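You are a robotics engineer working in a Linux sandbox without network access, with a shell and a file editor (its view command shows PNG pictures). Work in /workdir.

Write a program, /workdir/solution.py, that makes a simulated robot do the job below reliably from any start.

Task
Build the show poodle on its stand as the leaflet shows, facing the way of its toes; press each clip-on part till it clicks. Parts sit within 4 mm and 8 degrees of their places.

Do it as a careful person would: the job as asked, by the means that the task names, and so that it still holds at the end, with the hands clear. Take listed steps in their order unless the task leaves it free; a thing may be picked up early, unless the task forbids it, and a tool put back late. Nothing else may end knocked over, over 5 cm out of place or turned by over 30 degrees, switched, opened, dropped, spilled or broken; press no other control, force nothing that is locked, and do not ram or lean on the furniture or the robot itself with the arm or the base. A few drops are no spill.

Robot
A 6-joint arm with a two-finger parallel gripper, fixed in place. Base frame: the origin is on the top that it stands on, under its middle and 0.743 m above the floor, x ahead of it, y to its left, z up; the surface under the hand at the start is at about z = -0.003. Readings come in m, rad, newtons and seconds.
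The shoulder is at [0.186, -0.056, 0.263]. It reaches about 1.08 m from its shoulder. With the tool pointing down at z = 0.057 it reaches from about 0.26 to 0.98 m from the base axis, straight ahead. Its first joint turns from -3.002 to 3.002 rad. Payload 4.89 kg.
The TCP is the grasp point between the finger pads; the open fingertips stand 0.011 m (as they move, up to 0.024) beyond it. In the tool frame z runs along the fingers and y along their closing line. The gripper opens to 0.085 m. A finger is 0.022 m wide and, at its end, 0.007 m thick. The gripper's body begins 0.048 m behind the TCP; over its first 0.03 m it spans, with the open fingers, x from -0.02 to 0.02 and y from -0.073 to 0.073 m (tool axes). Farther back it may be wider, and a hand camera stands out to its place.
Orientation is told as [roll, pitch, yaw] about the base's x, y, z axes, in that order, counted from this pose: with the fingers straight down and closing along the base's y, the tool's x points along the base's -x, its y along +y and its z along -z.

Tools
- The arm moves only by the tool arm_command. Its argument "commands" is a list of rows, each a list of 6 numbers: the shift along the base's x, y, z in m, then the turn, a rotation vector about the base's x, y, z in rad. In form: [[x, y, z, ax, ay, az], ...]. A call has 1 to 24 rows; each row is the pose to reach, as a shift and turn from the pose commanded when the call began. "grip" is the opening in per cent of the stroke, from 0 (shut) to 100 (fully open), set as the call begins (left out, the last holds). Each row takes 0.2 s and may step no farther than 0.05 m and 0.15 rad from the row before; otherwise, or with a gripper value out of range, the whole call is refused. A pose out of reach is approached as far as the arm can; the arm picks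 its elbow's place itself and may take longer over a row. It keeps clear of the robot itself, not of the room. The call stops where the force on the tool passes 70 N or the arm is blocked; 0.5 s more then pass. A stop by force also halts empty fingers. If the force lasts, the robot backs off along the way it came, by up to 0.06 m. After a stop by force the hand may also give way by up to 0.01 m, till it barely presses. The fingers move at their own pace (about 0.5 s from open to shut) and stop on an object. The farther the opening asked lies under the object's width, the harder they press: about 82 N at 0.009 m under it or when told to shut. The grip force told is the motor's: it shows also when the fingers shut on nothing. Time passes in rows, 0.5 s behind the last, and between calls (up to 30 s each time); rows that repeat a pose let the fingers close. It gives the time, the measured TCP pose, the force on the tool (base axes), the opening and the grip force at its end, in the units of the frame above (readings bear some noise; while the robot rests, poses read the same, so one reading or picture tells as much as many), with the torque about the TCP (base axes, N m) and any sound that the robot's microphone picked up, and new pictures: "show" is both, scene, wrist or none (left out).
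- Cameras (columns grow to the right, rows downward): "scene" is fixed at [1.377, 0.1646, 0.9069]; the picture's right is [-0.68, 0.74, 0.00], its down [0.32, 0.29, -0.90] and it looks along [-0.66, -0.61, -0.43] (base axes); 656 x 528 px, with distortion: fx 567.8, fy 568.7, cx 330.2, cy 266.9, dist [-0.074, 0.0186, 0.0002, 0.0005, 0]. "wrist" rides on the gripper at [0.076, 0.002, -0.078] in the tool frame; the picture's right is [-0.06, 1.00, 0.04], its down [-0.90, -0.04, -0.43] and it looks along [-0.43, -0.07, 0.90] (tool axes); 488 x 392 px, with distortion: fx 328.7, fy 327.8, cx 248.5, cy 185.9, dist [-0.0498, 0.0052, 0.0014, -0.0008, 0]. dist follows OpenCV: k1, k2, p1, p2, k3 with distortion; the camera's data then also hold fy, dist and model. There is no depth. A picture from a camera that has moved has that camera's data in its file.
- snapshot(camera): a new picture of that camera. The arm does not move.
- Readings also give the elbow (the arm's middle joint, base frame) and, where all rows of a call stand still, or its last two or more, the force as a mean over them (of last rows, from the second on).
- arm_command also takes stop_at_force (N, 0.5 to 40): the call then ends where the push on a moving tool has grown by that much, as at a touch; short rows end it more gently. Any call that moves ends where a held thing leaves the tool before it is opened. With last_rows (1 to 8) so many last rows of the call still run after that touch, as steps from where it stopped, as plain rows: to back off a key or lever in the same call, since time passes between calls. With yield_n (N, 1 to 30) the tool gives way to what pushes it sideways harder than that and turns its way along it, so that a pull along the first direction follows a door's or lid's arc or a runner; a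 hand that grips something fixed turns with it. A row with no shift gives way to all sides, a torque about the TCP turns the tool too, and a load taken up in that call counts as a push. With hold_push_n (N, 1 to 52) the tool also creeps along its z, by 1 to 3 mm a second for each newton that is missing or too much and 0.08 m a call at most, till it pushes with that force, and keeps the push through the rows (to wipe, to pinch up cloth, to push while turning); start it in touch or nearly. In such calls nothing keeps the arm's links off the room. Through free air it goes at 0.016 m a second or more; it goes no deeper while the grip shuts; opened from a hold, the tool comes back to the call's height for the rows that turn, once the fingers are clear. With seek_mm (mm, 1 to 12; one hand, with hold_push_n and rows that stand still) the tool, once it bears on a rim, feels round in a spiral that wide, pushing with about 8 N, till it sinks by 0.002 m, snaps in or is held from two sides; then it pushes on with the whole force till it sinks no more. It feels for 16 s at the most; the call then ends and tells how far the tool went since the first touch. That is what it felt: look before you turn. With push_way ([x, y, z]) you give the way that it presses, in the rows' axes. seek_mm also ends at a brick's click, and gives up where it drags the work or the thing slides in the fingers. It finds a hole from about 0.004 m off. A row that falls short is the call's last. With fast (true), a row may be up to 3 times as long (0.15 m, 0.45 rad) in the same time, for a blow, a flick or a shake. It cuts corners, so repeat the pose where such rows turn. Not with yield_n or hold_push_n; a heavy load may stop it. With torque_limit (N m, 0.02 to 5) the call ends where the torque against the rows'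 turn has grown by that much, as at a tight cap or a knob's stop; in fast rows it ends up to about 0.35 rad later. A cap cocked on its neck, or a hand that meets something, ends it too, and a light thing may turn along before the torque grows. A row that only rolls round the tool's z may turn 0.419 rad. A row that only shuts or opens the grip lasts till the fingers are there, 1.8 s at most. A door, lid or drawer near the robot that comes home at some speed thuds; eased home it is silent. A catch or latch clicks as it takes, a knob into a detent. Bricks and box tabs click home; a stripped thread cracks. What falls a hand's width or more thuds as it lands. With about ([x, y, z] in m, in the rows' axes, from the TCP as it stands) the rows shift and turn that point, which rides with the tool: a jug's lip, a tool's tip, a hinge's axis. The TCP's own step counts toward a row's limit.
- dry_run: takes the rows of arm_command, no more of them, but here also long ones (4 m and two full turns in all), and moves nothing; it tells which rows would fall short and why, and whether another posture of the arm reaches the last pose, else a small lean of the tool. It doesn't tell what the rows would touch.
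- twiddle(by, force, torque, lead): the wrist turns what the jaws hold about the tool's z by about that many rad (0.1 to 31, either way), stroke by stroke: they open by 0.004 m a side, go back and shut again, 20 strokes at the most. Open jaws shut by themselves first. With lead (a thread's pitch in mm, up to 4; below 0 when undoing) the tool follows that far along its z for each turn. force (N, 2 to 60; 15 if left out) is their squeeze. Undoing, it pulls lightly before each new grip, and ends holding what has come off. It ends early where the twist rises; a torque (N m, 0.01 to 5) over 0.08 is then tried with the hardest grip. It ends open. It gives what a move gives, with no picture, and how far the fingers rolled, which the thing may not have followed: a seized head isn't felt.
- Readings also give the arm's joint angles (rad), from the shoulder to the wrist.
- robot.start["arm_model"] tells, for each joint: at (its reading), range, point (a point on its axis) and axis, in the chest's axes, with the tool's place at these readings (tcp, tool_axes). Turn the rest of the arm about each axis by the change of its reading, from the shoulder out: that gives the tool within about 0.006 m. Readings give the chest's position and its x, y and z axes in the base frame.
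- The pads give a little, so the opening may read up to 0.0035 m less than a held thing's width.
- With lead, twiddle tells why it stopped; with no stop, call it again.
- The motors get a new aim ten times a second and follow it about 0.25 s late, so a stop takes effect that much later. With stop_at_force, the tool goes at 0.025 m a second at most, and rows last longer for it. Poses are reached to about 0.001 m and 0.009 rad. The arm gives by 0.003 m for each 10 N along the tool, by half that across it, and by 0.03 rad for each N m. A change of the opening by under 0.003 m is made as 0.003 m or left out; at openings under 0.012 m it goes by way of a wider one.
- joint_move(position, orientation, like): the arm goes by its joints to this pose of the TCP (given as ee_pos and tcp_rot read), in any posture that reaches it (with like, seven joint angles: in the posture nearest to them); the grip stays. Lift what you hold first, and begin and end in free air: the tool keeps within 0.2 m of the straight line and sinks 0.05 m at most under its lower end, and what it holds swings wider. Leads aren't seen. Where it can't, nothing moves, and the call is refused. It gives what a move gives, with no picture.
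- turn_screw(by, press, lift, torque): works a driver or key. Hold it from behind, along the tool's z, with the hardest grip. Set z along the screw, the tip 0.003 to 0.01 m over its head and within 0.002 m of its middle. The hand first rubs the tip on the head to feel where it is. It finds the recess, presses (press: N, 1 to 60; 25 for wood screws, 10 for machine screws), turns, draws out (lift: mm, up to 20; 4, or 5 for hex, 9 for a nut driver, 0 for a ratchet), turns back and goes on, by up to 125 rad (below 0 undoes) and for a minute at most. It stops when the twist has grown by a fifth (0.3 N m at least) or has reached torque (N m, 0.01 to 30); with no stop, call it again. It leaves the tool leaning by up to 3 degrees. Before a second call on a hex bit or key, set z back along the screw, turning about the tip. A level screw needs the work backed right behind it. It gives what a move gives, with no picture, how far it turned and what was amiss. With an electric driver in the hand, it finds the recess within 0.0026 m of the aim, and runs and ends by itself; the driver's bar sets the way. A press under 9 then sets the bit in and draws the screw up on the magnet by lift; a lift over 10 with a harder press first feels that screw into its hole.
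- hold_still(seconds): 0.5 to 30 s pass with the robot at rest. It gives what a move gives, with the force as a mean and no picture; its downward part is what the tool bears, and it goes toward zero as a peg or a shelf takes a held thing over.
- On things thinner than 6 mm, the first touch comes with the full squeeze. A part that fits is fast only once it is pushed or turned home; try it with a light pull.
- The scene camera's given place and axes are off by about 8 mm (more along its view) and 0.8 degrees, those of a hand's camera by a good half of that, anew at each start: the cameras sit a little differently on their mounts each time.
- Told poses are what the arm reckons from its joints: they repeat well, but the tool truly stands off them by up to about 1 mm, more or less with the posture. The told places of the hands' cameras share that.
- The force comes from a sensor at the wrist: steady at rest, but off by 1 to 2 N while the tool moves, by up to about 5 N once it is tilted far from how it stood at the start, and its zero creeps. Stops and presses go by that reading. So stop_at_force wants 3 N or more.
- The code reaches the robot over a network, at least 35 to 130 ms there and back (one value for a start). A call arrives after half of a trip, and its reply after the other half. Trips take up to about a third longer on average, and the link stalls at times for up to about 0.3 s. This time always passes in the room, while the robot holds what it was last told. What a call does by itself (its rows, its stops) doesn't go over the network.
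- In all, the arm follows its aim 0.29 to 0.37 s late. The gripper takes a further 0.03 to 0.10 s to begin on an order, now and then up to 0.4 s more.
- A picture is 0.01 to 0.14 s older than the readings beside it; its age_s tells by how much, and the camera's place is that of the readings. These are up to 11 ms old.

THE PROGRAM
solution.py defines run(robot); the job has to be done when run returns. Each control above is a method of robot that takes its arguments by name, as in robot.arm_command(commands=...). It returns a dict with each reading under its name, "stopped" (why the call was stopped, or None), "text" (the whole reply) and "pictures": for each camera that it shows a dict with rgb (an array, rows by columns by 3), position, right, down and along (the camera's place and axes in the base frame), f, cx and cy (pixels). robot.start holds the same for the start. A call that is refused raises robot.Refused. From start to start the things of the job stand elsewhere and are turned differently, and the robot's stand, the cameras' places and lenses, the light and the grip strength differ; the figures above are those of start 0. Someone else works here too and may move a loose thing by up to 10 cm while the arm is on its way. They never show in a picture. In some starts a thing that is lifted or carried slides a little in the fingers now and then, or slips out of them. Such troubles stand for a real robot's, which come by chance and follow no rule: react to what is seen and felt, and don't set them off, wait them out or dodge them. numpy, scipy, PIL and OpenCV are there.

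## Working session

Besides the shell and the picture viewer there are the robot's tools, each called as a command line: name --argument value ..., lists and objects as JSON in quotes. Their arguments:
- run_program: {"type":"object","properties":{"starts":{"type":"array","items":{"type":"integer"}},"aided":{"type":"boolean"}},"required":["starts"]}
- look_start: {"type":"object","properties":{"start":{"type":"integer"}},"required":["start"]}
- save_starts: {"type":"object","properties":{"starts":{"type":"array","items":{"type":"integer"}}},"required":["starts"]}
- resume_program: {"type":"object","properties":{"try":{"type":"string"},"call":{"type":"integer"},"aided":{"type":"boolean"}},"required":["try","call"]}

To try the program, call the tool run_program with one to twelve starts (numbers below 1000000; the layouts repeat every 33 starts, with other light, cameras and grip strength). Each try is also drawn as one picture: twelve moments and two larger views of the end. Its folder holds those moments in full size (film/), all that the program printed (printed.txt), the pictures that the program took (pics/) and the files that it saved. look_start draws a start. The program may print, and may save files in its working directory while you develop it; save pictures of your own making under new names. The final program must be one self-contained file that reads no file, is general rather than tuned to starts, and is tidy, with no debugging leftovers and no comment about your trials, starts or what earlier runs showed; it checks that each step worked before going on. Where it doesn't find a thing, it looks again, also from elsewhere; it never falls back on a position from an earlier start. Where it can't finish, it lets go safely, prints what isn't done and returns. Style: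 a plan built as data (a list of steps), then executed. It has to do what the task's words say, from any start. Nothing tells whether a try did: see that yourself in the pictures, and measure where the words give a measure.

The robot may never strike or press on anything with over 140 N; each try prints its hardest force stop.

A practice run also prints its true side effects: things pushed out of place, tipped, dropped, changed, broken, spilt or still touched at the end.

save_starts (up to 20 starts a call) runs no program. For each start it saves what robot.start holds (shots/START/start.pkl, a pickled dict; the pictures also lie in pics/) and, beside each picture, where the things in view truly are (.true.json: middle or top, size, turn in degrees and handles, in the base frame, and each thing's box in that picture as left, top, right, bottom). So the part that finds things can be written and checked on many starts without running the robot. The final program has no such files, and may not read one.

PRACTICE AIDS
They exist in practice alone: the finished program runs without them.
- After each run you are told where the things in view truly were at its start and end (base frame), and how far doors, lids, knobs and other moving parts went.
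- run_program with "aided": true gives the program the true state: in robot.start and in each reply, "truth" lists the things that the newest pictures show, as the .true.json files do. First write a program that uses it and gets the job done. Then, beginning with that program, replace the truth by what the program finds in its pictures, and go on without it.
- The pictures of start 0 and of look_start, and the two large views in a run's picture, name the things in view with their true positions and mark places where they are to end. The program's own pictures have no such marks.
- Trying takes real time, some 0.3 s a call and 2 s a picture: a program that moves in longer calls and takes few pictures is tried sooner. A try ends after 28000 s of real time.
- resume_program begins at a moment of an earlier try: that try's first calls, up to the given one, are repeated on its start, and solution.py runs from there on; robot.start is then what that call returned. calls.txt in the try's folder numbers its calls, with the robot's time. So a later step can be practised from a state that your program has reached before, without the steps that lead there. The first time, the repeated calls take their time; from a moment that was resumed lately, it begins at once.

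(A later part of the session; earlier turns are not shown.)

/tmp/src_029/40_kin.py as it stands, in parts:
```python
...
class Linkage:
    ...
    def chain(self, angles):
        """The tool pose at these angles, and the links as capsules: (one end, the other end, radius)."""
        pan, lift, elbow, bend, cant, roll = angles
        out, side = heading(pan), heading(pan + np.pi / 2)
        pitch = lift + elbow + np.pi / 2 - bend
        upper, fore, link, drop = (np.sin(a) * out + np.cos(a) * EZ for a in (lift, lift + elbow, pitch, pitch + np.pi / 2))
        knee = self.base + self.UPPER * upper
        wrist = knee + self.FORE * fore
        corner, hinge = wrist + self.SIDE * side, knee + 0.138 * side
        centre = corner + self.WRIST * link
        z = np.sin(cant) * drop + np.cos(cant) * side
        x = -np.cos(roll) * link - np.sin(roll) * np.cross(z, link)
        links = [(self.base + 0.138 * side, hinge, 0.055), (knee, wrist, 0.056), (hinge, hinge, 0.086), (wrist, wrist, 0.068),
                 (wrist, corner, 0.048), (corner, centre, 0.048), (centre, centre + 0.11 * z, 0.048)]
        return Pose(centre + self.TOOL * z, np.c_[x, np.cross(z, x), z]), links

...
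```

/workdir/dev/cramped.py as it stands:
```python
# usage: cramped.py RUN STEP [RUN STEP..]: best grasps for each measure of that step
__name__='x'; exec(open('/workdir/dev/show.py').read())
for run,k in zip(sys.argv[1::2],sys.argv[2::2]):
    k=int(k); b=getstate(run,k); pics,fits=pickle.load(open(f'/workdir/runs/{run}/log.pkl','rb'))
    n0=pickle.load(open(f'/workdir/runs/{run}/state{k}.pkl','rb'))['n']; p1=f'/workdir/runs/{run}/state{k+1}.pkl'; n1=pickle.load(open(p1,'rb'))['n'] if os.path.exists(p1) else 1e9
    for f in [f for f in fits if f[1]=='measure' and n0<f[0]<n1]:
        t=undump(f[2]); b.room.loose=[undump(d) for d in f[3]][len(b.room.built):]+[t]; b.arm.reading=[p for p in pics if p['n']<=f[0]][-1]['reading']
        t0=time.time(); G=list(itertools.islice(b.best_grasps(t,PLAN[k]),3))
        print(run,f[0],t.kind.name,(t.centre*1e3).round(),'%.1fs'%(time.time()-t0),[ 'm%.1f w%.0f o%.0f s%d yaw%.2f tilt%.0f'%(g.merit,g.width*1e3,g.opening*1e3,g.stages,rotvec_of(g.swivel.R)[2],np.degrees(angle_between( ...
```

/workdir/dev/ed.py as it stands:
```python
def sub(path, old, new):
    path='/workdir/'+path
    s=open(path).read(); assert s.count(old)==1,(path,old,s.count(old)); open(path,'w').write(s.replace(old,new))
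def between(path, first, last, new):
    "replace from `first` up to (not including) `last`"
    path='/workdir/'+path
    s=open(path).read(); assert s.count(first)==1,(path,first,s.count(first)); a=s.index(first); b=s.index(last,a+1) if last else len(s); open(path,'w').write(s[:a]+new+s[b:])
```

```bash
cd /workdir && sed -n 520,540p src/60_build.py; cat src/00_head.py src/10_solids.py src/15_parts.py
```

```text
            arm.rise(Lookout.HEIGHT + 0.08)


def run(robot):
    builder, steps = Builder(robot), list(PLAN)
    try:
        builder.lookout.survey([step.kind for step in steps])
        builder.make_room(steps)
        while steps:
            builder.carry_out(steps[0])
            steps.pop(0)
        amiss = builder.inspect()
    except (Trouble, Lost) as trouble:
        amiss = [str(trouble), "still to be fitted: " + (", ".join(step.kind.name for step in steps) or "nothing")]
    builder.withdraw()
    print("Not done: " + "; ".join(amiss) if amiss else "The poodle is built, and every clip-on part has clicked.")
"""Builds the show poodle on its stand, as its leaflet shows.

The hand camera surveys the bench and is calibrated on what it sees. Parts are found by fitting
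the outlines of their shapes to the pictures. A part that lies is first stood up on a free spot;
then it is taken from above, measured in the hand, set on its pin and pressed home.
"""
import itertools
from collections import namedtuple
from contextlib import suppress
from functools import cached_property

import cv2
import numpy as np
from scipy import ndimage
from scipy.spatial import ConvexHull, cKDTree
from scipy.spatial.transform import Rotation

MM = 0.001
EX, EY, EZ = np.eye(3)
TOOL_DOWN = np.diag([-1.0, 1.0, -1.0])


class Trouble(Exception):
    """Something did not work out; it may be tried again."""


class Lost(Exception):
    """Something that the job needs is nowhere to be seen."""


def best_first(entries):
    """Tuples that begin with a score, sorted."""
    return sorted(entries, key=lambda entry: -entry[0])


# ---------------------------------------------------------------------------------- geometry

def unit(v):
    v = np.asarray(v, float)
    return v / np.maximum(length(v), 1e-12)[..., None]


def length(v):
    return np.sqrt(np.einsum("...i,...i", v, v))


def turn(rotvec):
    return Rotation.from_rotvec(rotvec).as_matrix()


def rotvec_of(matrix):
    return Rotation.from_matrix(matrix).as_rotvec()


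def heading(angle):
    return np.array([np.cos(angle), np.sin(angle), 0.0])


def bearing(v):
    return float(np.arctan2(v[1], v[0]))


def angle_between(a, b):
    return float(np.arccos(np.clip(unit(a) @ unit(b), -1, 1)))


def swing(a, b):
    """The shortest rotation that takes direction a to direction b."""
    axis = np.cross(a, b)
    if length(axis) < 1e-9:
        axis = np.cross(a, EX if abs(unit(a)[0]) < 0.9 else EY)
    return turn(unit(axis) * angle_between(a, b))


class Pose:
    """A rigid transform."""

    def __init__(self, p=(0, 0, 0), R=None):
        self.p = np.array(p, float)
        self.R = np.eye(3) if R is None else np.array(R, float)

    def __matmul__(self, other):
        return Pose(self.p + self.R @ other.p, self.R @ other.R)

    def __call__(self, points):
        return np.asarray(points) @ self.R.T + self.p

    def inverse(self):
        return Pose(-self.R.T @ self.p, self.R.T)

    def shifted(self, shift):
        return Pose(self.p + shift, self.R)

    def matches(self, other):
        return length(self.p - other.p) < 1e-5 and np.abs(self.R - other.R).max() < 1e-5

    def towards(self, other, share):
        return Pose(self.p + share * (other.p - self.p), turn(share * rotvec_of(other.R @ self.R.T)) @ self.R)


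# ------------------------------------------------------------------------------------ shapes

class Piece:
    """A convex piece of a shape, given in mm. With `facing` it is the flat mouth of a bore."""

    def __init__(self, points, colour, facing=None):
        self.points = np.asarray(points, float) * MM
        self.colour = colour
        self.facing = facing
        self.centre = (self.points.min(0) + self.points.max(0)) / 2
        self.radius = length(self.points - self.centre).max()

    @cached_property
    def planes(self):
        return np.unique(ConvexHull(self.points).equations.round(6), axis=0)


def lathe(profile, colour, at=(0, 0, 0), axis=EZ, facing=None, sides=32):
    """A turned piece from its (height, radius) pairs."""
    angles = np.arange(sides) * 2 * np.pi / sides
    rings = [np.c_[r * np.cos(angles), r * np.sin(angles), np.full(sides, z)] for z, r in profile]
    return Piece(np.vstack(rings) @ swing(EZ, axis).T + at, colour, facing)


def ball(radius, half_height, middle, colour, low=-np.inf, high=np.inf, at=(0, 0, 0), rings=11):
    """A spheroid round height `middle`, cut off at the heights `low` and `high`."""
    ends = np.arcsin(np.clip((np.array([low, high]) - middle) / half_height, -0.999, 0.999))
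    return lathe([(middle + half_height * np.sin(a), radius * np.cos(a)) for a in np.linspace(*ends, rings)], colour, at)


def pin(radius, low, high, colour="steel", at=(0, 0, 0)):
    return lathe([(low, radius), (high - radius, radius), (high, radius / 2)], colour, at, sides=16)


def mouth(radius, height, side):
    return lathe([(height, radius)], "bore", facing=side * EZ)


def block(xs, ys, zs, colour):
    return Piece(list(itertools.product(xs, ys, zs)), colour)


def joined(pieces):
    return Piece(np.vstack([piece.points for piece in pieces]) / MM, pieces[0].colour)


class Kind:
    """A sort of part: upright, its axis is z and its underside lies at z = 0.

    grip: height (mm) at which it is taken; aside: how far (mm) off the pads' middle; leans: angles
    (degrees) of its axis in its ways of resting; clips: whether it clicks; reversible: whether it is
    alike at both ends. Where it is not round, jaws: closing directions (degrees); tumbles: its ways
    of lying after a fall, as lean and bearing (degrees) of its upper side, to be mirrored in y.
    """

    def __init__(self, name, pieces, grip=0, leans=(0,), aside=0, clips=False, reversible=False, jaws=None, tumbles=()):
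        self.name, self.pieces, self.grip, self.aside = name, pieces, grip * MM, aside * MM
        self.leans, self.clips, self.reversible, self.jaws, self.tumbles = leans, clips, reversible, jaws, tumbles
        self.colour = pieces[0].colour
        self.soft = self.colour == "yellow"
        self.bead = self.soft and not reversible  # its outline hardly tells where its bore is
        self.rights_itself = bool(tumbles) or 180 in leans  # when it is let go leaning
        self.points = np.vstack([piece.points for piece in pieces])
        self.centre = (self.points.min(0) + self.points.max(0)) / 2
        self.radius = length(self.points - self.centre).max()

    @cached_property
    def cloud(self):
        """Points all over the surface, a few mm apart."""
        points, spacing = [], max(2.5 * MM, self.radius / 30)
        for piece in self.pieces:
            if piece.facing is None:
                for a, b, c in piece.points[ConvexHull(piece.points).simplices]:
                    shares = np.linspace(0, 1, int(max(length(b - a), length(c - a), length(c - b)) * 1.5 / spacing) + 2)
                    u, v = (grid.reshape(-1, 1) for grid in np.meshgrid(shares, shares))
                    points.append(a + u * (b - a) + u * v * (c - b))
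        points = np.vstack(points)
        return points[np.unique((points / spacing).round(), axis=0, return_index=True)[1]]


def stand_pieces():
    pieces = [joined([lathe([(3.2, 15), (15, 15)], "plate", (x, y, 0)) for x in (-89.6, 89.6) for y in (-39.7, 39.7)])]
    for x, y in FEET:
        pieces += [lathe([(15, 12), (19.6, 13.8), (30, 9.8), (32.5, 9)], "pink", (x, y, 0)), pin(3, 32.5, 82, at=(x, y, 0))]
        pieces += [ball(5.35, 5.35, 19.3, "pink", at=(x + ahead, y + aside, 0), rings=7)
                   for ahead, aside in ((15.6, 0), (12.8, 7), (12.8, -7))]
    return pieces


def body_pieces():
    sections = [(-83.5, 7, 6, 38), (-80, 15, 13, 37.5), (-72, 24, 19.5, 36.5), (-58, 27.5, 22.5, 36), (-40, 26, 21, 37.2),
                (-20, 22.5, 18.4, 39), (0, 24.2, 21.4, 36.5), (20, 27, 24.6, 34.3), (40, 28.6, 25, 34.6),
                (58, 28.5, 25, 35), (72, 24.3, 22, 36), (80, 17.6, 16.5, 36.4), (85.3, 9.5, 7, 37)]
    angles = np.arange(32) * np.pi / 16
    rings = [np.c_[np.full(32, x), wide * np.cos(angles), z + high * np.sin(angles)] for x, wide, high, z in sections]
    return ([Piece(np.vstack(rings[a:b + 1]), "pink") for a, b in ((6, 12), (5, 6), (4, 5), (0, 4))]
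            + [lathe([(0, 10.8), (30, 10.8)], "pink", (x, y, 0)) for x, y in FEET]
            + [lathe([(45, 16), (57.5, 16)], "pink", (58, 0, 0)), pin(4, 57.5, 115.5, "post", (58, 0, 0)),
               lathe([(45, 8.7), (57.5, 8.7)], "pink", (-68, 0, 0)), pin(2.6, 57.5, 70.5, "post", (-68, 0, 0))])


def head_pieces():
    return [lathe([(0, 14.4), (8.7, 21), (20, 23), (32, 20.2), (39.8, 13.2)], "pink"),
            lathe([(10, 13.4), (52.2, 8.55)], "pink", (0, 0, 15.4), EX), block((-5, 5), (-41, 41), (0, 2.6), "pink"),
            pin(2.6, 39.8, 52), pin(2.6, 2.6, 20.6, at=(0, 36, 0)), pin(2.6, 2.6, 20.6, at=(0, -36, 0)),
            ball(4, 4, 18.4, "steel", at=(53.2, 0, 0), rings=7)]


def leg_pieces(thigh):
    return [lathe(thigh, "pink"), lathe([(0, 8.6), thigh[0]], "pink"), pin(3.6, 62, 74.4, "pink"), mouth(3.4, 0, -1)]


def ring_pieces(outside, bore, height):
    return [outside, mouth(bore, height, 1), mouth(bore, 0, -1)]


FEET = ((-55, 18), (-55, -18), (55, 18), (55, -18))
STAND = Kind("stand", stand_pieces(), jaws=())
CUFF = Kind("ankle cuff", ring_pieces(ball(16.9, 18.3, 14, "yellow", 0, 28), 3.3, 28), 14, (0, 90), reversible=True)
HIND_LEG = Kind("hind leg", leg_pieces([(27.2, 8.6), (43.5, 15.25), (54.2, 16.6), (62.2, 13.9)]), 50, (0, 82), clips=True)
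FORELEG = Kind("foreleg", leg_pieces([(26.4, 8.6), (58.2, 11), (62.1, 10.6)]), 50, (0, 88), clips=True)
BODY = Kind("body", body_pieces(), 36, jaws=(90, -90), tumbles=[(103, 90)])
NECK = Kind("neck", ring_pieces(lathe([(0, 11), (42, 11)], "pink"), 4.35, 42), 25, (0, 90), reversible=True)
MANE = Kind("mane ring", ring_pieces(ball(29.15, 16.75, 11, "yellow", 0, 22), 11.5, 22), 11, reversible=True)
COLLAR = Kind("collar", ring_pieces(lathe([(0, 16.55), (11, 16.55)], "red"), 11.5, 11), 7, (0, 90), reversible=True)
HEAD = Kind("head", head_pieces(), 20, clips=True, jaws=(63, -63, 117, -117),
            tumbles=[(134, 120), (134, 57), (103, 34), (65, 15)])
EAR = Kind("ear", [ball(12.1, 21.9, 16.4, "yellow", 0), mouth(3, 0, -1)], 18, (0, 88), aside=4, clips=True)
TOPKNOT = Kind("topknot", [ball(21.4, 16.1, 12, "yellow", 0), mouth(3, 0, -1)], 12, (0, 180), clips=True)
TAIL = Kind("tail", [lathe([(0, 7.05), (19.7, 6.6), (36, 5.1)], "pink"), pin(2.6, 36, 47), mouth(3, 0, -1)], 21, (0, 91),
            clips=True)
POMPOM = Kind("pompom", [ball(14.6, 14.2, 10.65, "yellow", 0), mouth(3, 0, -1)], 10.65, (0, 180), clips=True)


class Thing:
    """A part of some kind, at a pose and in the kit's size."""

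    def __init__(self, kind, pose, scale=1.0):
        self.kind, self.pose, self.scale = kind, pose, scale
        self.pieces = kind.pieces

    def at(self, pose):
        return Thing(self.kind, pose, self.scale)

    def world(self, points):
        return self.pose(np.asarray(points) * self.scale)

    def local(self, points):
        return self.pose.inverse()(points) / self.scale

    @property
    def centre(self):
        return self.world(self.kind.centre)

    @property
    def axis(self):
        return self.pose.R[:, 2]

    @property
    def cloud(self):
        return self.world(self.kind.cloud)

    def nudge(self, shift, rotvec=(0, 0, 0), growth=0.0):
        centre, R = self.centre + shift, turn(rotvec) @ self.pose.R
        self.scale += growth
        self.pose = Pose(centre - R @ self.kind.centre * self.scale, R)

    def squash(self, way, width):
        """Flattens the outline along `way`, as fingers that are `width` apart do to a soft part."""
        way = self.pose.R.T @ way
        share = np.clip(1 - width / (np.ptp(self.kind.points @ way) * self.scale), 0, 0.12)
        self.pieces = [Piece((piece.points - share * np.outer((piece.points - self.kind.centre) @ way, way)) / MM,
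                             piece.colour, piece.facing) for piece in self.kind.pieces]

    def shows_in(self, view):
        return bool(view.holds(view.project(self.world(self.kind.points[::8]))).any())

    def overlaps(self, other, eye):
        a, b = self.centre - eye, other.centre - eye
        return angle_between(a, b) < 1.2 * (self.kind.radius / length(a) + other.kind.radius / length(b))

    def contains(self, points, margin=0.0):
        local = self.local(points)
        inside = np.zeros(len(local), bool)
        for piece in self.pieces:
            near = length(local - piece.centre) < piece.radius + margin
            if piece.facing is None and near.any():
                inside[near] |= (local[near] @ piece.planes[:, :3].T + piece.planes[:, 3]).max(1) < margin
        return inside


class Group(Thing):
    """Several things as one, in the frame of the first."""

    def __init__(self, members):
        first = members[0]
        pieces = [Piece(first.local(thing.world(piece.points)) / MM, piece.colour)
                  for thing in members for piece in thing.pieces if piece.facing is None]
        super().__init__(Kind("group", pieces), first.pose, first.scale)
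        self.members = members

    def take_along(self):
        """Moves the members to where the group now is."""
        before = self.members[0].pose
        change = Pose(self.pose.p, turn(rotvec_of(self.pose.R @ before.R.T))) @ Pose(-before.p)
        for thing in self.members:
            thing.pose = change @ thing.pose
```

```bash
cd /workdir && cat src/42_hand.py src/44_room.py src/46_arm.py
```

```text
STROKE = 0.085


def tip_reach(gap):
    """How far the fingertips stand beyond the TCP at this opening."""
    return np.sqrt(0.0567 ** 2 - (gap / 2 - 0.0055) ** 2) - 0.032


def hand_boxes(gap):
    """The hand as boxes (low and high corner, tool frame), to be mirrored in y; the pad comes first."""
    y, tip = gap / 2 / MM, tip_reach(gap) / MM
    return MM * np.array([
        [(-11, y, tip - 14), (11, y + 8, tip)],
        [(-11, y, tip - 38), (11, y + 14, tip - 14)],
        [(-19, y - 2, tip - 55), (19, y + 29, tip - 36)],
        [(-20, 0.6 * y, -48), (20, 70, tip - 55)],
        [(-20, -70, -95), (20, 70, -48)],
        [(-52, -40, -145), (40, 40, -82)],
        [(30, -28, -135), (100, 28, -76)],
        [(-54, -45, -270), (54, 45, -115)]])


def to_link(points, link):
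    first, last, radius = link
    way = unit(last - first)
    along = np.clip((points - first) @ way, 0, length(last - first))
    return length(points - first - along[:, None] * way).min(initial=1) - radius


def to_forearm(tool, links):
    """The spare room between the wide open hand and the arm's own forearm."""
    return to_link(tool(list(itertools.product((-0.02, 0.02), (-0.073, 0.073), (-0.095, -0.055, -0.015)))), links[1])


def pinched(points, tip):
    """Where the pads, which reach to `tip`, meet these points (tool frame) along the closing line."""
    between = points[(np.abs(points[:, 0]) < 0.011) & (np.abs(points[:, 2] - tip + 0.018) < 0.019), 1]
    return between.min(initial=0), between.max(initial=0)


def fingers(tool, gap):
    """The fingers as a thing that blocks the hand camera's sight."""
    boxes = hand_boxes(gap)[:3] / MM + [[-1], [1]]
    return Thing(Kind("fingers", [block(*(box * [1, side, 1]).T, "steel") for box in boxes for side in (1, -1)]), tool)


class Room:
    """What is known of the bench and the things on it."""

    def __init__(self):
        self.bench, self.scale = 0.0, 1.0
        self.mats, self.leaflet = [], None
        self.built, self.loose, self.missing = [], [], []
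        self.pegs = np.zeros((0, 3))

    @property
    def things(self):
        return self.built + self.loose

    @property
    def head(self):
        """The built head and what rides on it; it can swivel on the neck."""
        return [thing for thing in self.built if thing.kind in (HEAD, EAR, TOPKNOT)]

    def besides(self, thing):
        return [other for other in self.things if other is not thing]

    def seat(self, step):
        """Where the step's part belongs."""
        carrier = next(thing for thing in self.built if thing.kind is step.carrier)
        return Pose(carrier.world(np.array(step.seat) * MM), carrier.pose.R)

    def lose(self, thing):
        """Notes that a loose part is not where it was thought to be."""
        self.loose.remove(thing)
        self.missing.append(thing)

    def floor(self, points):
        on_mat = np.zeros(np.shape(points)[:-1], bool)
        for mat in self.mats:
            on_mat |= mat.beyond(points) < Mat.RIM_WIDTH
        height = Mat.FELT * on_mat
        if self.built:
            plate = STAND.pieces[0].points.max(0)
            height = np.where(np.all(np.abs(self.built[0].local(points)[..., :2]) < plate[:2], -1), plate[2] * self.scale, height)
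        return self.bench + height

    def obstacles(self, without=None):
        solid = [thing.cloud for thing in self.things + [self.leaflet] if thing not in (None, without)]
        solid += [self.pegs + 2 * MM * heading(angle) + share * Mat.PEG * EZ for angle in np.arange(4) * np.pi / 2 for share in (0.5, 1)]
        return Obstacles(np.vstack([mat.rim for mat in self.mats] + solid), self.floor)

    def outside(self, points):
        """How far the points lie outside the stretch of bench that the mats span."""
        corners = [mat.pose(np.c_[mat.half * [(1, 1), (1, -1), (-1, 1), (-1, -1)], np.zeros(4)]) for mat in self.mats]
        hull = ConvexHull(np.vstack(corners)[:, :2]).equations
        return (points[..., :2] @ hull[:, :2].T + hull[:, 2]).max(-1)

    def escapes(self, thing):
        """Level shifts that bring a hemmed-in thing into the open, the best first."""
        tree, found = self.obstacles(thing).tree, []
        for angle in np.arange(36) * np.pi / 18:
            shifts = np.arange(0, 0.13, 0.004)[:, None] * heading(angle)
            space, outside = tree.query(thing.centre + shifts)[0], self.outside(thing.centre + shifts)
            passable = (np.minimum.accumulate(space) > 0.7 * space[0]) & (outside < max(outside[0], -0.03) + 0.01)
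            gain = np.minimum(space * passable, thing.kind.radius + 0.015) - space[0] - 0.06 * length(shifts)
            found.append((gain.max(), shifts[gain.argmax()]))
        return [shift for gain, shift in best_first(found) if gain > 2 * MM]

    def free_spots(self, radius, near, base):
        """Clear, level places within easy reach for setting a part down, the best first."""
        chart = Chart(np.mean([mat.pose.p for mat in self.mats], 0), 0.45, 0.01)
        points = chart.points(self.floor(chart.points(0.0)))
        solid = self.obstacles().points
        space, elbowroom = (cKDTree(solid[solid[:, 2] > self.bench + low, :2]).query(chart.xy)[0] for low in (0, 0.07))
        reach = length(chart.xy - base[:2])
        score = (np.minimum(space, radius + 0.05) + 1.5 * (points[..., 2] - self.bench) - 0.04 * length(points - near)
                 - 0.3 * np.maximum(np.abs(reach - 0.58) - 0.17, 0) - 0.2 * np.maximum(0.14 - elbowroom, 0))
        score[(self.outside(points) > -0.025) | (space < radius + 0.008)] = -1
        return [points[cell] for cell in chart.peaks(score, 0.03, -0.5, 8)]


class Obstacles:
    """Measures how far the arm and what it carries stay from a cloud of points and the floor."""

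    MARGINS = MM * np.array([1, 1.5, 3, 4, 5, 8, 8, 8])
    CORNERS = np.array(list(itertools.product((0, 1), repeat=3)))

    def __init__(self, points, floor):
        self.points, self.floor = np.vstack([(0, 0, -9), points[points[:, 2].argsort()]]), floor
        self.tree, self.heights, self.squares = cKDTree(self.points), self.points[:, 2].copy(), length(self.points) ** 2

    @classmethod
    def to_points(cls, tool, gap, points):
        local = tool.R.T @ points.T - (tool.p @ tool.R)[:, None]
        local[1] = np.abs(local[1])
        return min(np.maximum(low - local, local - high).max(0).min(initial=1) - margin
                   for (low, high), margin in zip(hand_boxes(gap)[..., None], cls.MARGINS))

    @classmethod
    def above(cls, tool, gap, floor):
        """The hand's spare height over a floor, for the pads and for the rest."""
        corners = hand_boxes(gap)[:, cls.CORNERS, np.arange(3)]
        corners = tool(np.concatenate([corners, corners * [1, -1, 1]], 1))
        heights = (corners[..., 2] - floor(corners)).min(1)
        return heights[0] - 0.3 * MM, (heights - cls.MARGINS)[1:].min()

    def to_hand(self, tool, gap):
        middle = tool((0.02, 0, -0.06))
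        near = self.squares - self.points @ (2 * middle) < 0.14 ** 2 - middle @ middle
        return self.to_points(tool, gap, self.points.compress(near, 0))

    def to_links(self, links):
        spare = []
        for link in links:
            lowest = min(link[0][2], link[1][2]) - link[2]
            spare += [to_link(self.points[np.searchsorted(self.heights, lowest - 0.03):], link), lowest - 0.025]
        return min(spare) - 6 * MM

    def to_load(self, thing):
        points = thing.world(thing.kind.cloud[::3])
        return min(self.tree.query(points, distance_upper_bound=0.04)[0].min(), (points[:, 2] - self.floor(points)).min())


class Dropped(Trouble):
    """The held part has left the fingers."""

    def __init__(self, thing):
        super().__init__(f"the {thing.kind.name} slipped out of the fingers")
        self.thing = thing


class Arm:
    """Moves the robot clear of what the room holds. `load` is the held thing, in the tool frame."""

    GIVE = np.array([0.15, 0.15, 0.38]) * MM  # for each newton
    BERTH = 0.02  # kept from everything on the way
    SIDESTEPS = [np.zeros(3)] + [0.025 * heading(angle) for angle in np.arange(8) * np.pi / 4]

    def __init__(self, robot, room):
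        self.robot, self.room = robot, room
        self.reading = robot.start
        self.linkage, self.camera = Linkage(robot.start), Camera()
        self.load, self.clicks, self.stride = None, 0, 0.048
        self.mount = self.pose.inverse() @ self.picture().told

    @property
    def pose(self):
        return Pose(self.reading["ee_pos"], Rotation.from_euler("xyz", self.reading["tcp_rot"]).as_matrix() @ TOOL_DOWN)

    @property
    def gap(self):
        return min(self.reading["finger_gap"], STROKE)

    @property
    def force(self):
        return np.array(self.reading["contact_force"])

    @property
    def joints(self):
        solved = self.linkage.joints(self.pose, 0)
        return np.delete(self.reading["joint angles"], 2) if solved is None else solved

    @property
    def held(self):
        thing = self.load.at(self.pose @ self.load.pose)
        if thing.kind.soft:
            thing.squash(self.pose.R[:, 1], self.gap + 0.5 * MM)
        return thing

    def picture(self):
        view = View(self.robot.snapshot(camera="wrist")["pictures"]["wrist"], self.camera)
        view.add_screen(fingers(self.pose, self.gap))
        if self.room.leaflet:
            view.add_screen(self.room.leaflet)
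        return view

    def command(self, rows, **options):
        try:
            self.reading = self.robot.arm_command(commands=rows, **options)
        except self.robot.Refused as refusal:
            raise Trouble(f"a move was refused ({refusal})") from refusal
        self.clicks += any(sound in str(self.reading.get("heard")) for sound in ("snap", "click"))
        if self.load and self.reading["grasp_force"] < 3:
            thing, self.load = self.load.at(self.held.pose), None
            raise Dropped(thing)
        return not self.reading["stopped"]

    def rest(self, rows=2, **options):
        return self.command([[0.0] * 6] * rows, **options)

    def grip(self, gap):
        self.rest(3, grip=float(np.clip(100 * gap / STROKE, 0, 100)))

    def follow(self, poses, step=0.048, **options):
        """Goes straight from pose to pose; tells whether it got there without a stop."""
        start = self.pose
        path = rows_through(start, poses, step) + poses[-1:]
        for first in range(0, len(path), 21):
            part = path[first:first + 21]
            if not self.command(as_commands(start, part), **options) or length(part[-1].p - self.pose.p) > 0.02:
                return False
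            start = part[-1]
        return True

    def feel_to(self, goal, step, force):
        """Goes gently to the goal, on past mere brushes; False if something stands in the way."""
        idle = self.force
        for _ in range(3):
            if self.follow([goal], step, stop_at_force=force) or length(goal.p - self.pose.p) < 1.5 * MM:
                return True
            if length(self.force - idle) > force:
                break
        return False

    def settle(self, goal, tolerance):
        """Takes out what is left between the tool and its goal; False if it bears on something."""
        idle = self.force
        for _ in range(3):
            if length(goal.p - self.pose.p) < tolerance and length(rotvec_of(goal.R @ self.pose.R.T)) < 0.005:
                break
            self.follow([goal], 0.01)
            if length(self.force - idle) > 3.5:
                return False
        return True

    def shift(self, shift):
        self.follow([self.pose.shifted(shift)], 0.01)

    def push(self, idle, force, lowest):
        """Pushes straight down, bit by bit, up to this force over the `idle` reading or till it clicks."""
        clicks = self.clicks
        for _ in range(25):
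            felt = self.force - idle
            if self.clicks > clicks or felt[2] > force or self.pose.p[2] < lowest:
                break
            self.shift(self.GIVE * np.r_[felt[:2], -np.clip(force - felt[2], 3, 7)])

    def ease(self, idle):
        """Gives way till hardly any force is left on the tool."""
        for _ in range(4):
            if length(self.force - idle) < 2.5:
                break
            self.shift(self.GIVE * (self.force - idle))

    def allows(self, poses):
        """Whether the robot can go through these poses without meeting itself."""
        chosen = [poses[k] for k in np.unique(np.linspace(0, len(poses) - 1, 24).round().astype(int))]
        try:
            return "would fall short" not in self.robot.dry_run(commands=as_commands(self.pose, chosen))
        except self.robot.Refused:
            return False

    def clearance(self, tool, gap, obstacles):
        """The least spare room round hand and arm at this pose; the pads may come near the floor."""
        joints = self.linkage.joints(tool, 0)
        if joints is None:
            return -1.0
        pads, rest = obstacles.above(tool, gap, obstacles.floor)
        links = self.linkage.chain(joints)[1]
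        return min(8 * pads, rest, obstacles.to_hand(tool, gap), obstacles.to_links(links), 4 * to_forearm(tool, links))

    def raised(self, pose, height):
        """Joint angles for the pose lifted to this height, drawn to mid-reach as far as need be."""
        lifted = pose.shifted(EZ * max(height - pose.p[2], 0))
        outward = (lifted.p - self.linkage.TOOL * pose.R[:, 2] - self.linkage.base) * [1, 1, 0]
        for share in np.linspace(0, 1, 11):
            joints = self.linkage.joints(lifted.shifted(share * (0.5 * unit(outward) - outward)), 0.025)
            if joints is not None:
                return joints
        return None

    def ascent(self, pose, heights, free):
        """A free way up from the pose through as many of the heights as can be; it steps aside where it must."""
        path = [pose]
        for height in heights:
            options = ((self.raised(path[-1].shifted(aside), height), berth)
                       for berth in (self.BERTH, 0.01, 0.003) for aside in self.SIDESTEPS)
            options = ((self.linkage.chain(joints)[0], berth) for joints, berth in options if joints is not None)
            higher = next((option for option, berth in options if free([path[-1], option], berth)), None)
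            if higher is None:
                break
            path.append(higher)
        return path[1:]

    def routes(self, goal, gap):
        """Ways to the goal that keep clear of the things on the bench, the lowest first."""
        start, obstacles = self.pose, self.room.obstacles()

        def spare(pose):
            room = self.clearance(pose, gap, obstacles)
            return min(room, obstacles.to_load(self.load.at(pose @ self.load.pose))) if self.load else room

        ends = [(pose, max(spare(pose), -0.01)) for pose in (start, goal)]

        def free(poses, berth=self.BERTH):
            return all(spare(pose) > min([berth] + [room - 0.002 + 0.12 * length(pose.p - end.p) for end, room in ends])
                       for pose in rows_through(poses[0], poses[1:], 0.025))

        low, high = sorted((start.p[2], goal.p[2]))
        heights = high + 0.035 * np.arange(np.ceil((low - high) / 0.035), max((0.52 - high) / 0.035, 1))
        up, down = (self.ascent(pose, heights, free) for pose in (start, goal))
        levels = [level for level in range(min(len(up), len(down))) if heights[level] >= high]
        for level, detour in [(level, False) for level in levels] + [(level, True) for level in levels[-3:]]:
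            stops = [self.linkage.joints(pose, 0) for pose in (up[level], down[level])]
            if detour:
                stops[1:1] = [np.r_[stop[0], 0.1, 1.45, 1.55, np.pi / 2, stop[5]] for stop in stops]
            across = [up[level]] + [pose for pair in itertools.pairwise(stops) for pose in self.linkage.sweep(*pair)]
            path = up[:level] + across + down[:level][::-1] + [goal]
            path = [pose for before, pose in zip([start] + path, path) if not pose.matches(before)] or [goal]
            if free(across):
                yield path

    def travel(self, goal, gap=None):
        """Goes to the goal through free air, to end with the fingers `gap` apart; False if there is no way."""
        gap = self.gap if gap is None else gap
        routes = self.routes(goal, min(gap, self.gap)) if self.effort(goal) < np.inf else ()
        path = next(filter(self.allows, itertools.islice(routes, 0, 12, 3)), None)
        if path is None:
            return False
        if gap < self.gap - MM:
            self.grip(gap)
        if not self.follow(path, self.stride):
            self.stride = 0.015
            raise Trouble(f"the arm was stopped on its way ({self.reading['stopped']})")
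        if gap > self.gap + MM and not self.load:
            self.grip(gap)
        return True

    def rise(self, height):
        """Goes up to this height, as straight as the reach allows."""
        joints = self.raised(self.pose, height)
        return self.follow([self.pose.shifted(0.02 * EZ)] if joints is None else self.linkage.sweep(self.joints, joints))

    def effort(self, goal):
        """The largest turn of a joint on the way to the goal; infinite if it is out of reach."""
        joints = self.linkage.joints(goal)
        return np.inf if joints is None else np.abs(joints - self.joints).max()

    def eye_pose(self, target, distance, azimuth, slant):
        """The tool pose that aims the camera at the target, towards `azimuth` and `slant` off plumb."""
        along = np.sin(slant) * heading(azimuth) - np.cos(slant) * EZ
        right = heading(azimuth + np.pi / 2)
        return Pose(target - distance * along, np.c_[right, np.cross(along, right), along]) @ self.mount.inverse()

    def look(self, target, distance, count, slants=(0.35, 0.6, 0.85), known=(), subject=None):
        """Pictures of the target from directions well apart from each other and from `known` views."""
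        obstacles, blockers = self.room.obstacles(), self.room.obstacles(subject).tree
        options = []
        for azimuth, slant, extra in itertools.product(np.arange(16) * np.pi / 8, slants, (0, 0.05, 0.12, 0.2)):
            tool = self.eye_pose(target, distance + extra, azimuth, slant)
            if self.clearance(tool, STROKE, obstacles) > 0.018:
                way = unit(tool(self.mount.p) - target)
                sight = blockers.query(target + np.arange(0.035, distance + extra, 0.01)[:, None] * way)[0].min()
                options.append((tool, way, -4 * extra - 50 * max(0.018 - sight, 0)))
        views = []
        while options and len(views) < count:
            ways = [view.pose.p - target for view in (*known, *views)]
            options.sort(key=lambda option: option[2] - 0.08 * self.effort(option[0])
                         + min([1.2] + [angle_between(option[1], way) for way in ways]))
            if self.travel(options.pop()[0], None if self.load else STROKE):
                views.append(self.picture())
                if self.load:
                    views[-1].add_screen(self.held)
        return views or [self.picture()]
```

```bash
cd /workdir && cat src/50_survey.py; cat dev/build.sh; cat dev/digest.sh
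```

```text
# ------------------------------------------------------------------------------------ looking

class Lookout:
    """Keeps the room's account of things true, by looking with the hand camera."""

    HEIGHT = 0.36  # the TCP stays above this till the things on the bench are known

    def __init__(self, arm, room):
        self.arm, self.room = arm, room

    def from_above(self, target, offset):
        """A picture of the target from high up, as near to this offset from it as the arm gets."""
        for share in np.linspace(0, 0.8, 9):
            place = target + offset - self.arm.linkage.base * [1, 1, 0]
            sight = (share * (place - 0.55 * unit(place)) - offset) * [1, 1, 0] - (self.HEIGHT + 0.08) * EZ
            tool = self.arm.eye_pose(target, length(sight), bearing(sight), angle_between(sight, -EZ))
            if self.arm.travel(tool.shifted(EZ * max(self.HEIGHT - tool.p[2], 0)), STROKE):
                return [self.arm.picture()]
        return []

    def overview(self):
        """Finds the mats; gives their middles and pictures of the bench from high up."""
        arm, scene = self.arm, Camera()
        views = [View(arm.robot.start["pictures"]["scene"], scene)]
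        arm.rise(self.HEIGHT + 0.04)
        ahead = bearing(arm.pose.p)
        for swivel in (0, 0.6, -0.6, 1.2, -1.2, 0):
            middles = spot_mats(views)
            if middles:
                views = self.tour(middles)
                middles = spot_mats(views)
                if middles:
                    return middles, views
            else:
                views += self.from_above(0.7 * heading(ahead + swivel), -0.3 * heading(ahead + swivel))
                views.append(View(arm.robot.snapshot(camera="scene")["pictures"]["scene"], scene))
        raise Trouble("the mats with the parts were not found")

    def tour(self, middles):
        near, far = middles
        middle, along = (near + far) / 2, unit(far - near)
        front = np.cross(EZ, along) * np.sign(np.cross(EZ, along) @ middle)
        leaflet = middle - 0.22 * front
        stations = [(near, -0.2, 0.05), (near, -0.02, 0.22), (near, 0, -0.08), (near, 0.2, 0.03),
                    (leaflet - 0.06 * along, -0.06, 0.28), (leaflet, 0, 0.34), (leaflet + 0.06 * along, 0.06, 0.28),
                    (far, -0.2, 0.22), (far, -0.22, -0.02), (far, 0.03, -0.05), (far, 0.14, -0.28)]
        return [view for target, a, b in stations for view in self.from_above(target, a * along + b * front)]

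    def survey(self, wanted):
        """Finds leaflet, stand, mats and the wanted parts, and calibrates the hand camera on them."""
        room = self.room
        middles, views = self.overview()
        balance_white(views, middles)
        room.leaflet = find_leaflet(views, room.bench)
        close = self.find_stand(views, (middles[0] + middles[1]) / 2)
        stand = room.built[0]
        room.bench, room.scale = stand.pose.p[2], stand.scale
        room.leaflet = find_leaflet(views, room.bench)
        for view in views + close:
            view.add_screen(room.leaflet)
        room.mats = [Mat(views, middle, room.bench) for middle in middles]
        self.find_parts(wanted, views + close, [Chart(mat.pose.p, 0.33, 2 * MM) for mat in room.mats])
        sure = [thing for thing in room.loose if likeness(thing, best_views(views, thing.centre), room.things) > 0.85]
        adjust([stand] + sure, views + close, ties(0.01, (1e-3, 1e-3, 0.1)), room.loose, (2.5, 2), calibrate=True)
        room.bench, room.scale = stand.pose.p[2], stand.scale
        room.mats = [Mat(views, middle, room.bench) for middle in middles]
        self.note_pegs(views + close, stand.centre, np.inf)

    def find_stand(self, views, middle):
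        """Measures the stand from near by, and which way its toes point; gives the new pictures."""
        for _, stand in candidates(STAND, 1.0, views, Chart(middle, 0.3, 2 * MM), self.room.bench)[:4]:
            stand.pose = Pose(stand.pose.p, turn(EZ * bearing(stand.pose.R[:, 0])))
            self.room.built = [stand]
            close = self.arm.look(stand.centre, 0.29, 5, (0.15, 0.45, 0.7), subject=stand)
            adjust([stand], close, LEVEL, reaches=(16, 12, 8, 5, 3), calibrate=True)
            stand = max(stand, stand.at(stand.pose @ Pose(R=turn(np.pi * EZ))), key=lambda guess: agreement(guess, close))
            adjust([stand], close + views, LEVEL, reaches=(4, 2.5, 2), calibrate=True)
            if agreement(stand, close) > 0.7:
                self.room.built = [stand]
                return close
            self.arm.camera.correction = Pose()
        raise Trouble("the stand was not found")

    def find_parts(self, wanted, views, charts):
        """Adds to the loose parts those of the wanted kinds that the views show on the charts."""
        room, wanted = self.room, list(wanted)
        guesses = [guess for chart in charts for kind in dict.fromkeys(wanted)
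                   for guess in candidates(kind, room.scale, views, chart, room.floor(chart.points(0.0)), room.things,
                                           4 + 2 * wanted.count(kind))]
        for score, thing in best_first(guesses):
            if score > 0.7 and thing.kind in wanted and not any(clash(thing, other) for other in room.things):
                wanted.remove(thing.kind)
                room.loose.append(thing)

    def note_pegs(self, views, near, radius):
        """Renews what is known of the mats' pegs round a place; an upright part may hide one."""
        room = self.room
        hidden = [thing.pose.p for thing in room.loose if thing.axis[2] > 0.98 and radius == np.inf]
        feet = np.vstack([mat.pegs(views, room.things) for mat in room.mats] + hidden)
        shown = seen_values(views, room.pegs + Mat.PEG / 2 * EZ, lambda view: view.uncovered(room.things, 8))
        kept = (length(room.pegs - near) > radius) | (np.nansum(shown, 0) < 2)
        room.pegs = np.vstack([room.pegs[kept], feet[length(feet - near) <= radius]])

    def search(self, kind, places):
        """Looks at one place after another till a further part of this kind turns up; gives what it found."""
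        room, before = self.room, len(self.room.loose)
        for place in places:
            place = np.r_[place[:2], room.bench]
            views = self.arm.look(place, 0.33, 3, (0.2, 0.45, 0.7))
            if len(views) > 1:
                self.find_parts([kind], views, [Chart(place, 0.28, 2 * MM)])
            if len(room.loose) > before:
                break
        return room.loose[before:]

    def find_missing(self):
        """Looks round where parts have gone missing."""
        while self.room.missing:
            thing = self.room.missing.pop()
            self.search(thing.kind, [thing.centre])

    def find_any(self, kind):
        """Looks all over the bench for a part of this kind."""
        first, second = (mat.pose.p for mat in self.room.mats)
        aside = 0.35 * np.cross(EZ, second - first)
        places = [first + share * (second - first) + side * aside for side in (0, 1, -1) for share in (0, 0.5, 1, -0.4, 1.4)]
        return self.search(kind, sorted(places, key=lambda place: length(place - self.arm.pose.p)))

    def identify(self, thing, views):
        """The ways in which a loose part may lie near its known place, as (likeness, thing), the best first."""
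        room, kind, others = self.room, thing.kind, self.room.besides(thing)
        chart = Chart(thing.centre, kind.radius + 0.04, 1.5 * MM)
        kept = Thing(kind, thing.pose, room.scale)
        adjust([kept], views, ties(4 * MM, 0.1), others, (8, 5, 3, 2))
        guesses = [(likeness(kept, views, others), kept)]
        guesses += candidates(kind, room.scale, views, chart, room.floor(chart.points(0.0)), others, 2)
        guesses = best_first((score + 0.02 * (guess.axis[2] > 0.9), guess) for score, guess in guesses
                             if not any(clash(guess, other) for other in others))
        if guesses and kind.bead:
            score, best = guesses[0]
            unseen = [(score, turned_to(best, EZ))] if kind is POMPOM else guesses
            return best_first(by_its_bore(best, views, others)) or unseen
        return guesses

    def measure(self, thing):
        """Measures a loose part from near by; gives the pictures, or None if it is no longer there."""
        room, kind, views = self.room, thing.kind, []
        for count in (2, 2 if kind.bead else 1):
            slants = (0.85, 1.05) if kind.bead and views else (0.35, 0.6, 0.85)
            views += self.arm.look(thing.centre, 0.14 + kind.radius, count, slants, views, thing)
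            guesses = self.identify(thing, views) if len(views) > 1 else []
            score, best = guesses[0] if guesses else (0, None)
            rivals = [other + 0.06 for other, guess in guesses if guess.axis @ best.axis < 0.8 and not kind.reversible]
            if score > max([0.8] + rivals) and kind is not POMPOM:
                break
        if score < 0.6:
            room.lose(thing)
            return None
        thing.pose, thing.scale = best.pose, room.scale
        if kind.reversible and thing.axis[2] < 0:
            thing.nudge(np.zeros(3), np.pi * thing.pose.R[:, 0])
        self.note_pegs(views, thing.centre, kind.radius + 0.025)
        return views

    def measure_load(self, view):
        """Finds how the held part sits in the fingers; gives how far it has slid, or infinity if it can't be made out."""
        arm, tool, before = self.arm, self.arm.pose, self.arm.held
        thing, score = None, 0.25
        swivel, roll = 0.1 if before.kind in (TOPKNOT, POMPOM) else 1.0, 0.05 if before.kind is BODY else 0.01
        stiffness = ties(np.array([3, 0.3, 3]) * MM, swivel * np.array([roll, 0.04, 0.01]), tool.R)
        lever = before.world(before.kind.grip * EZ) - before.centre
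        stiffness[:3, 3:] = np.cross(lever, stiffness[:3, :3])
        slips = itertools.product((0, 5, 10, 15, -6), (0, 0.2, -0.2, 0.45, -0.45))
        for slide, pivot in sorted(slips, key=lambda slip: abs(slip[0]) + 30 * abs(slip[1])):
            guess = arm.held
            guess.nudge(slide * MM * unit(tool.R[:, 1] * tool.R[2, 1] - EZ), swivel * pivot * tool.R[:, 1])
            adjust([guess], [view], stiffness, reaches=(12, 10, 8, 5, 3, 2))
            if agreement(guess, [view]) > score + 0.1:
                thing, score = guess, agreement(guess, [view])
            if score > 0.7:
                break
        if thing is None:
            return np.inf
        # One picture hardly tells the range, so a change of it counts only along with a shift that shows.
        shift, sight = thing.centre - before.centre, unit(thing.centre - view.pose.p)
        limit = 1.5 * length(np.cross(shift, sight))
        thing.nudge(sight * (np.clip(shift @ sight, -limit, limit) - shift @ sight))
        arm.load = thing.at(tool.inverse() @ thing.pose)
        return max(length(thing.centre - before.centre), length(thing.pose.p - before.pose.p))

    def measure_model(self, views, others=()):
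        """Follows small shifts of the stand, and turns of the head; False if the stand is not where it was."""
        room = self.room
        model = Group(room.built)
        adjust([model], views, ties((3 * MM, 3 * MM, 0.01 * MM), (1e-5, 1e-5, 0.05)), others, (8, 5, 3, 2))
        if agreement(model, views, others) < 0.5:
            return False
        model.take_along()
        if room.head:
            head, rest = Group(room.head), [*others, *(thing for thing in room.built if thing not in room.head)]
            guesses = [head.at(head.pose @ Pose(R=turn(yaw * EZ))) for yaw in (0, 0.12, -0.12, 0.3, -0.3)]
            for guess in guesses:
                adjust([guess], views, ties((2 * MM, 2 * MM, 0.01 * MM), (1e-5, 1e-5, 0.1)), rest, (8, 5, 3, 2))
            head.pose = max(guesses, key=lambda guess: agreement(guess, views, rest)).pose
            if agreement(head, views, rest) > 0.55:
                head.take_along()
        return True

    def find_model(self):
        """Finds the stand again after it has been moved."""
        room, model = self.room, Group(self.room.built)
        views = self.arm.look(model.centre, 0.36, 4, (0.3, 0.6, 0.85))
        guesses = [model] + [model.at(Pose(np.r_[stand.pose.p[:2], room.bench], turn(EZ * bearing(stand.pose.R[:, 0]))))
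                             for _, stand in candidates(STAND, room.scale, views, Chart(model.pose.p, 0.3, 2 * MM), room.bench)]
        for guess in guesses:
            adjust([guess], views, ties((0.01, 0.01, 0.01 * MM), (1e-5, 1e-5, 0.3)), reaches=(12, 8, 5, 3, 2))
        best = max(guesses, key=lambda guess: agreement(guess, views))
        if agreement(best, views) < 0.55:
            raise Lost("the stand was not found again")
        model.pose = best.pose
        model.take_along()

    def measure_seated(self, thing, step):
        """Measures a part that should be on the step's pin; False if it is not there."""
        views, guesses, others = [], [(0, thing)], self.room.besides(thing)
        for count in (2, 2):
            views += self.arm.look(thing.centre, 0.14 + thing.kind.radius, count, (0.6, 0.85, 1.1), views, thing)
            self.measure_model(views, [thing])
            for lift in np.arange(0, step.entry + 4, 4):
                guess = thing.at(self.room.seat(step).shifted(lift * MM * EZ))
                adjust([guess], views, ties(4 * MM, (0.01, 0.01, 0.1)), others, (6, 4, 2.5, 2))
                guesses = best_first(guesses + [(likeness(guess, views, others), guess)])
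                if guesses[0][0] > 0.7:
                    thing.pose = guess.pose
                    return True
        score, guess = guesses[0]
        thing.pose = guess.pose
        return score > 0.5


#!/bin/bash
# usage: build.sh final | build.sh [LAST] [RUN STEP]
cd /workdir
if [ "$1" = final ]; then cat src/*.py > solution.py; exit; fi
R=None; [ -n "$2" ] && R="('$2',$3)" && python3 -c "import pickle;print('resume call',pickle.load(open('runs/$2/state$3.pkl','rb'))['n'])"
(cat src/*.py; echo; echo "LAST=${1:-18}; RESUME=$R"; echo 'HOOKS=r"""'; cat dev/hooks.py $EXTRA; echo '"""'; cat dev/debug.py) > solution.py
python3 -c "import solution"
#!/bin/bash
# usage: digest.sh RUNPREFIX
for d in $(ls -d /workdir/runs/$1_start* | sort -V); do
python3 - $d <<'P'
import sys,re
T=open(sys.argv[1]+'/trace.txt').read().split('\n'); k='s'; ev=[]; F=0
for l in T:
    if l.startswith('STEP'): k=l.split()[1]
    m=re.search(r' F \[(.*?)\]',l)
    if m: F=max(F,sum(float(x)**2 for x in m[1].split(','))**.5)
    if 'leant' in l: ev.append(f'{k}:LEANT '+l.split()[0]+l[l.index("{'the") if "{'the" in l else -60:][:60])
    for w in ('TROUBLE','SEARCH','OVERSH',' shove',' press_on',' straighten','GONE','NOT SEEN','Traceback'):
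        if w in l: ev.append(f'{k}:'+l.strip().replace('TROUBLE ','')[:48])
print(sys.argv[1].split('/')[-1],'Fmax %.0f'%F,T[-2][4:],'|','; '.join(ev)[:900])
P
done
```

```bash
cd /workdir && python3 - <<'E'
exec(open('/workdir/dev/ed.py').read())
sub('src/40_kin.py','''        links = [(self.base + 0.138 * side, hinge, 0.055), (knee, wrist, 0.056), (hinge, hinge, 0.086), (wrist, wrist, 0.068),
                 (wrist, corner, 0.048), (corner, centre, 0.048), (centre, centre + 0.11 * z, 0.048)]
''','''        links = [(self.base + 0.138 * side, hinge, 0.055), (knee, wrist, 0.055),
                 (hinge - 0.025 * side, hinge + 0.025 * side, 0.077), (wrist, wrist, 0.068),
                 (wrist, corner, 0.048), (corner, centre, 0.048), (centre, centre + 0.11 * z, 0.048)]
''')
E
cat /tmp/l7.py | head -60; (time python3 dev/cramped.py 029_start14 4 029_start14 5 029_start14 7) 2>&1 | tail -40
```

```text
__name__='x'; exec(open('/workdir/dev/show.py').read())
import re
out=[]
for d in sorted(glob.glob('/workdir/runs/0[12][19]_start*')):
    run=d.split('/')[-1]
    if run<'019' or not os.path.exists(d+'/state0.pkl'): continue
    T={int(m[1]):(np.array(m[2].split(),float),'leant' in l) for l in open(d+'/trace.txt') for m in [re.match(r'  #(\d+) t.*-> \[(.*?)\]',l)] if m}
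    b=getstate(run,0); pics,fits=pickle.load(open(d+'/log.pkl','rb')); P=b.room.leaflet.cloud; P=P[P[:,2]>0.1]
    for p in pics:
        if p['who'][-2]!='pick': continue
        b.arm.reading=p['reading']; ns=[n for n in range(p['n']+1,p['n']+4) if n in T]
        if not ns: continue
        n=min(ns,key=lambda n:T[n][0][2]); j=b.arm.linkage.joints(Pose(T[n][0]*MM,b.arm.pose.R),0)
        if j is None: continue
        links=b.arm.linkage.chain(j)[1]; a,c,_=links[0]; u=unit(c-a); s=heading(j[0]+np.pi/2)
        D=[round(float(to_link(P,l))*1e3) for l in links]
        if min(D)<14 or any(T[n][1] for n in ns):
            q=(P[length(P-c).argmin()]-c)@np.c_[u,s,np.cross(u,s)]*1e3
            print(run,n,'CONTACT' if any(T[n][1] for n in ns) else 'free',D,q.round(),flush=True)
029_start14 231 hind leg [ 269. -845.    7.] 11.7s ['m-34.8 w21 o54 s2 yaw-0.25 tilt54', 'm-36.2 w18 o57 s1 yaw-0.25 tilt23', 'm-38.4 w18 o51 s1 yaw-0.25 tilt27']
029_start14 259 hind leg [ 589. -622.    7.] 1.7s ['m-6.8 w35 o51 s2 yaw0.00 tilt0', 'm-6.8 w35 o51 s2 yaw0.00 tilt12', 'm-6.9 w35 o51 s2 yaw0.00 tilt20']
029_start14 284 hind leg [ 342. -617.    7.] 1.9s ['m-1.5 w35 o51 s1 yaw0.00 tilt12', 'm-1.6 w35 o51 s1 yaw0.00 tilt25', 'm-1.6 w35 o51 s1 yaw0.00 tilt12']
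029_start14 310 hind leg [ 543. -387.   41.] 3.1s ['m7.9 w35 o51 s0 yaw0.00 tilt0', 'm7.9 w35 o51 s0 yaw0.00 tilt0', 'm7.9 w35 o51 s0 yaw0.00 tilt0']
029_start14 351 hind leg [ 241. -913.    7.] 19.0s ['m-41.2 w24 o67 s2 yaw0.50 tilt25', 'm-41.6 w24 o67 s2 yaw0.50 tilt25', 'm-42.3 w35 o54 s2 yaw0.50 tilt16']
029_start14 380 hind leg [ 344. -625.    8.] 2.7s ['m-6.9 w35 o51 s2 yaw0.00 tilt12', 'm-7.0 w35 o51 s2 yaw0.00 tilt20', 'm-7.1 w35 o51 s2 yaw0.00 tilt25']
029_start14 404 hind leg [ 343. -617.    8.] 1.6s ['m-4.8 w35 o51 s1 yaw0.00 tilt23', 'm-4.9 w35 o51 s1 yaw0.00 tilt11', 'm-5.0 w35 o51 s1 yaw0.00 tilt23']
029_start14 433 hind leg [ 344. -617.    8.] 1.7s ['m-1.6 w35 o51 s1 yaw0.00 tilt12', 'm-1.9 w35 o51 s1 yaw0.00 tilt12', 'm-2.1 w35 o51 s1 yaw0.00 tilt12']
029_start14 460 hind leg [ 543. -387.   41.] 3.0s ['m7.9 w35 o51 s0 yaw0.00 tilt0', 'm7.9 w35 o51 s0 yaw0.00 tilt0', 'm7.9 w35 o51 s0 yaw0.00 tilt0']
029_start14 548 foreleg [ 283. -908.    3.] 11.2s []
029_start14 575 foreleg [ 361. -775.   12.] 1.1s ['m-1.9 w23 o39 s1 yaw0.00 tilt12', 'm-2.1 w23 o39 s1 yaw0.00 tilt12', 'm-2.4 w23 o39 s1 yaw0.00 tilt12']
029_start14 602 foreleg [ 543. -387.   41.] 3.5s ['m7.9 w23 o39 s0 yaw0.00 tilt0', 'm7.9 w23 o39 s0 yaw0.00 tilt0', 'm7.9 w23 o39 s0 yaw0.00 tilt0']

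real	1m2.914s
user	1m2.446s
sys	0m0.231s
```

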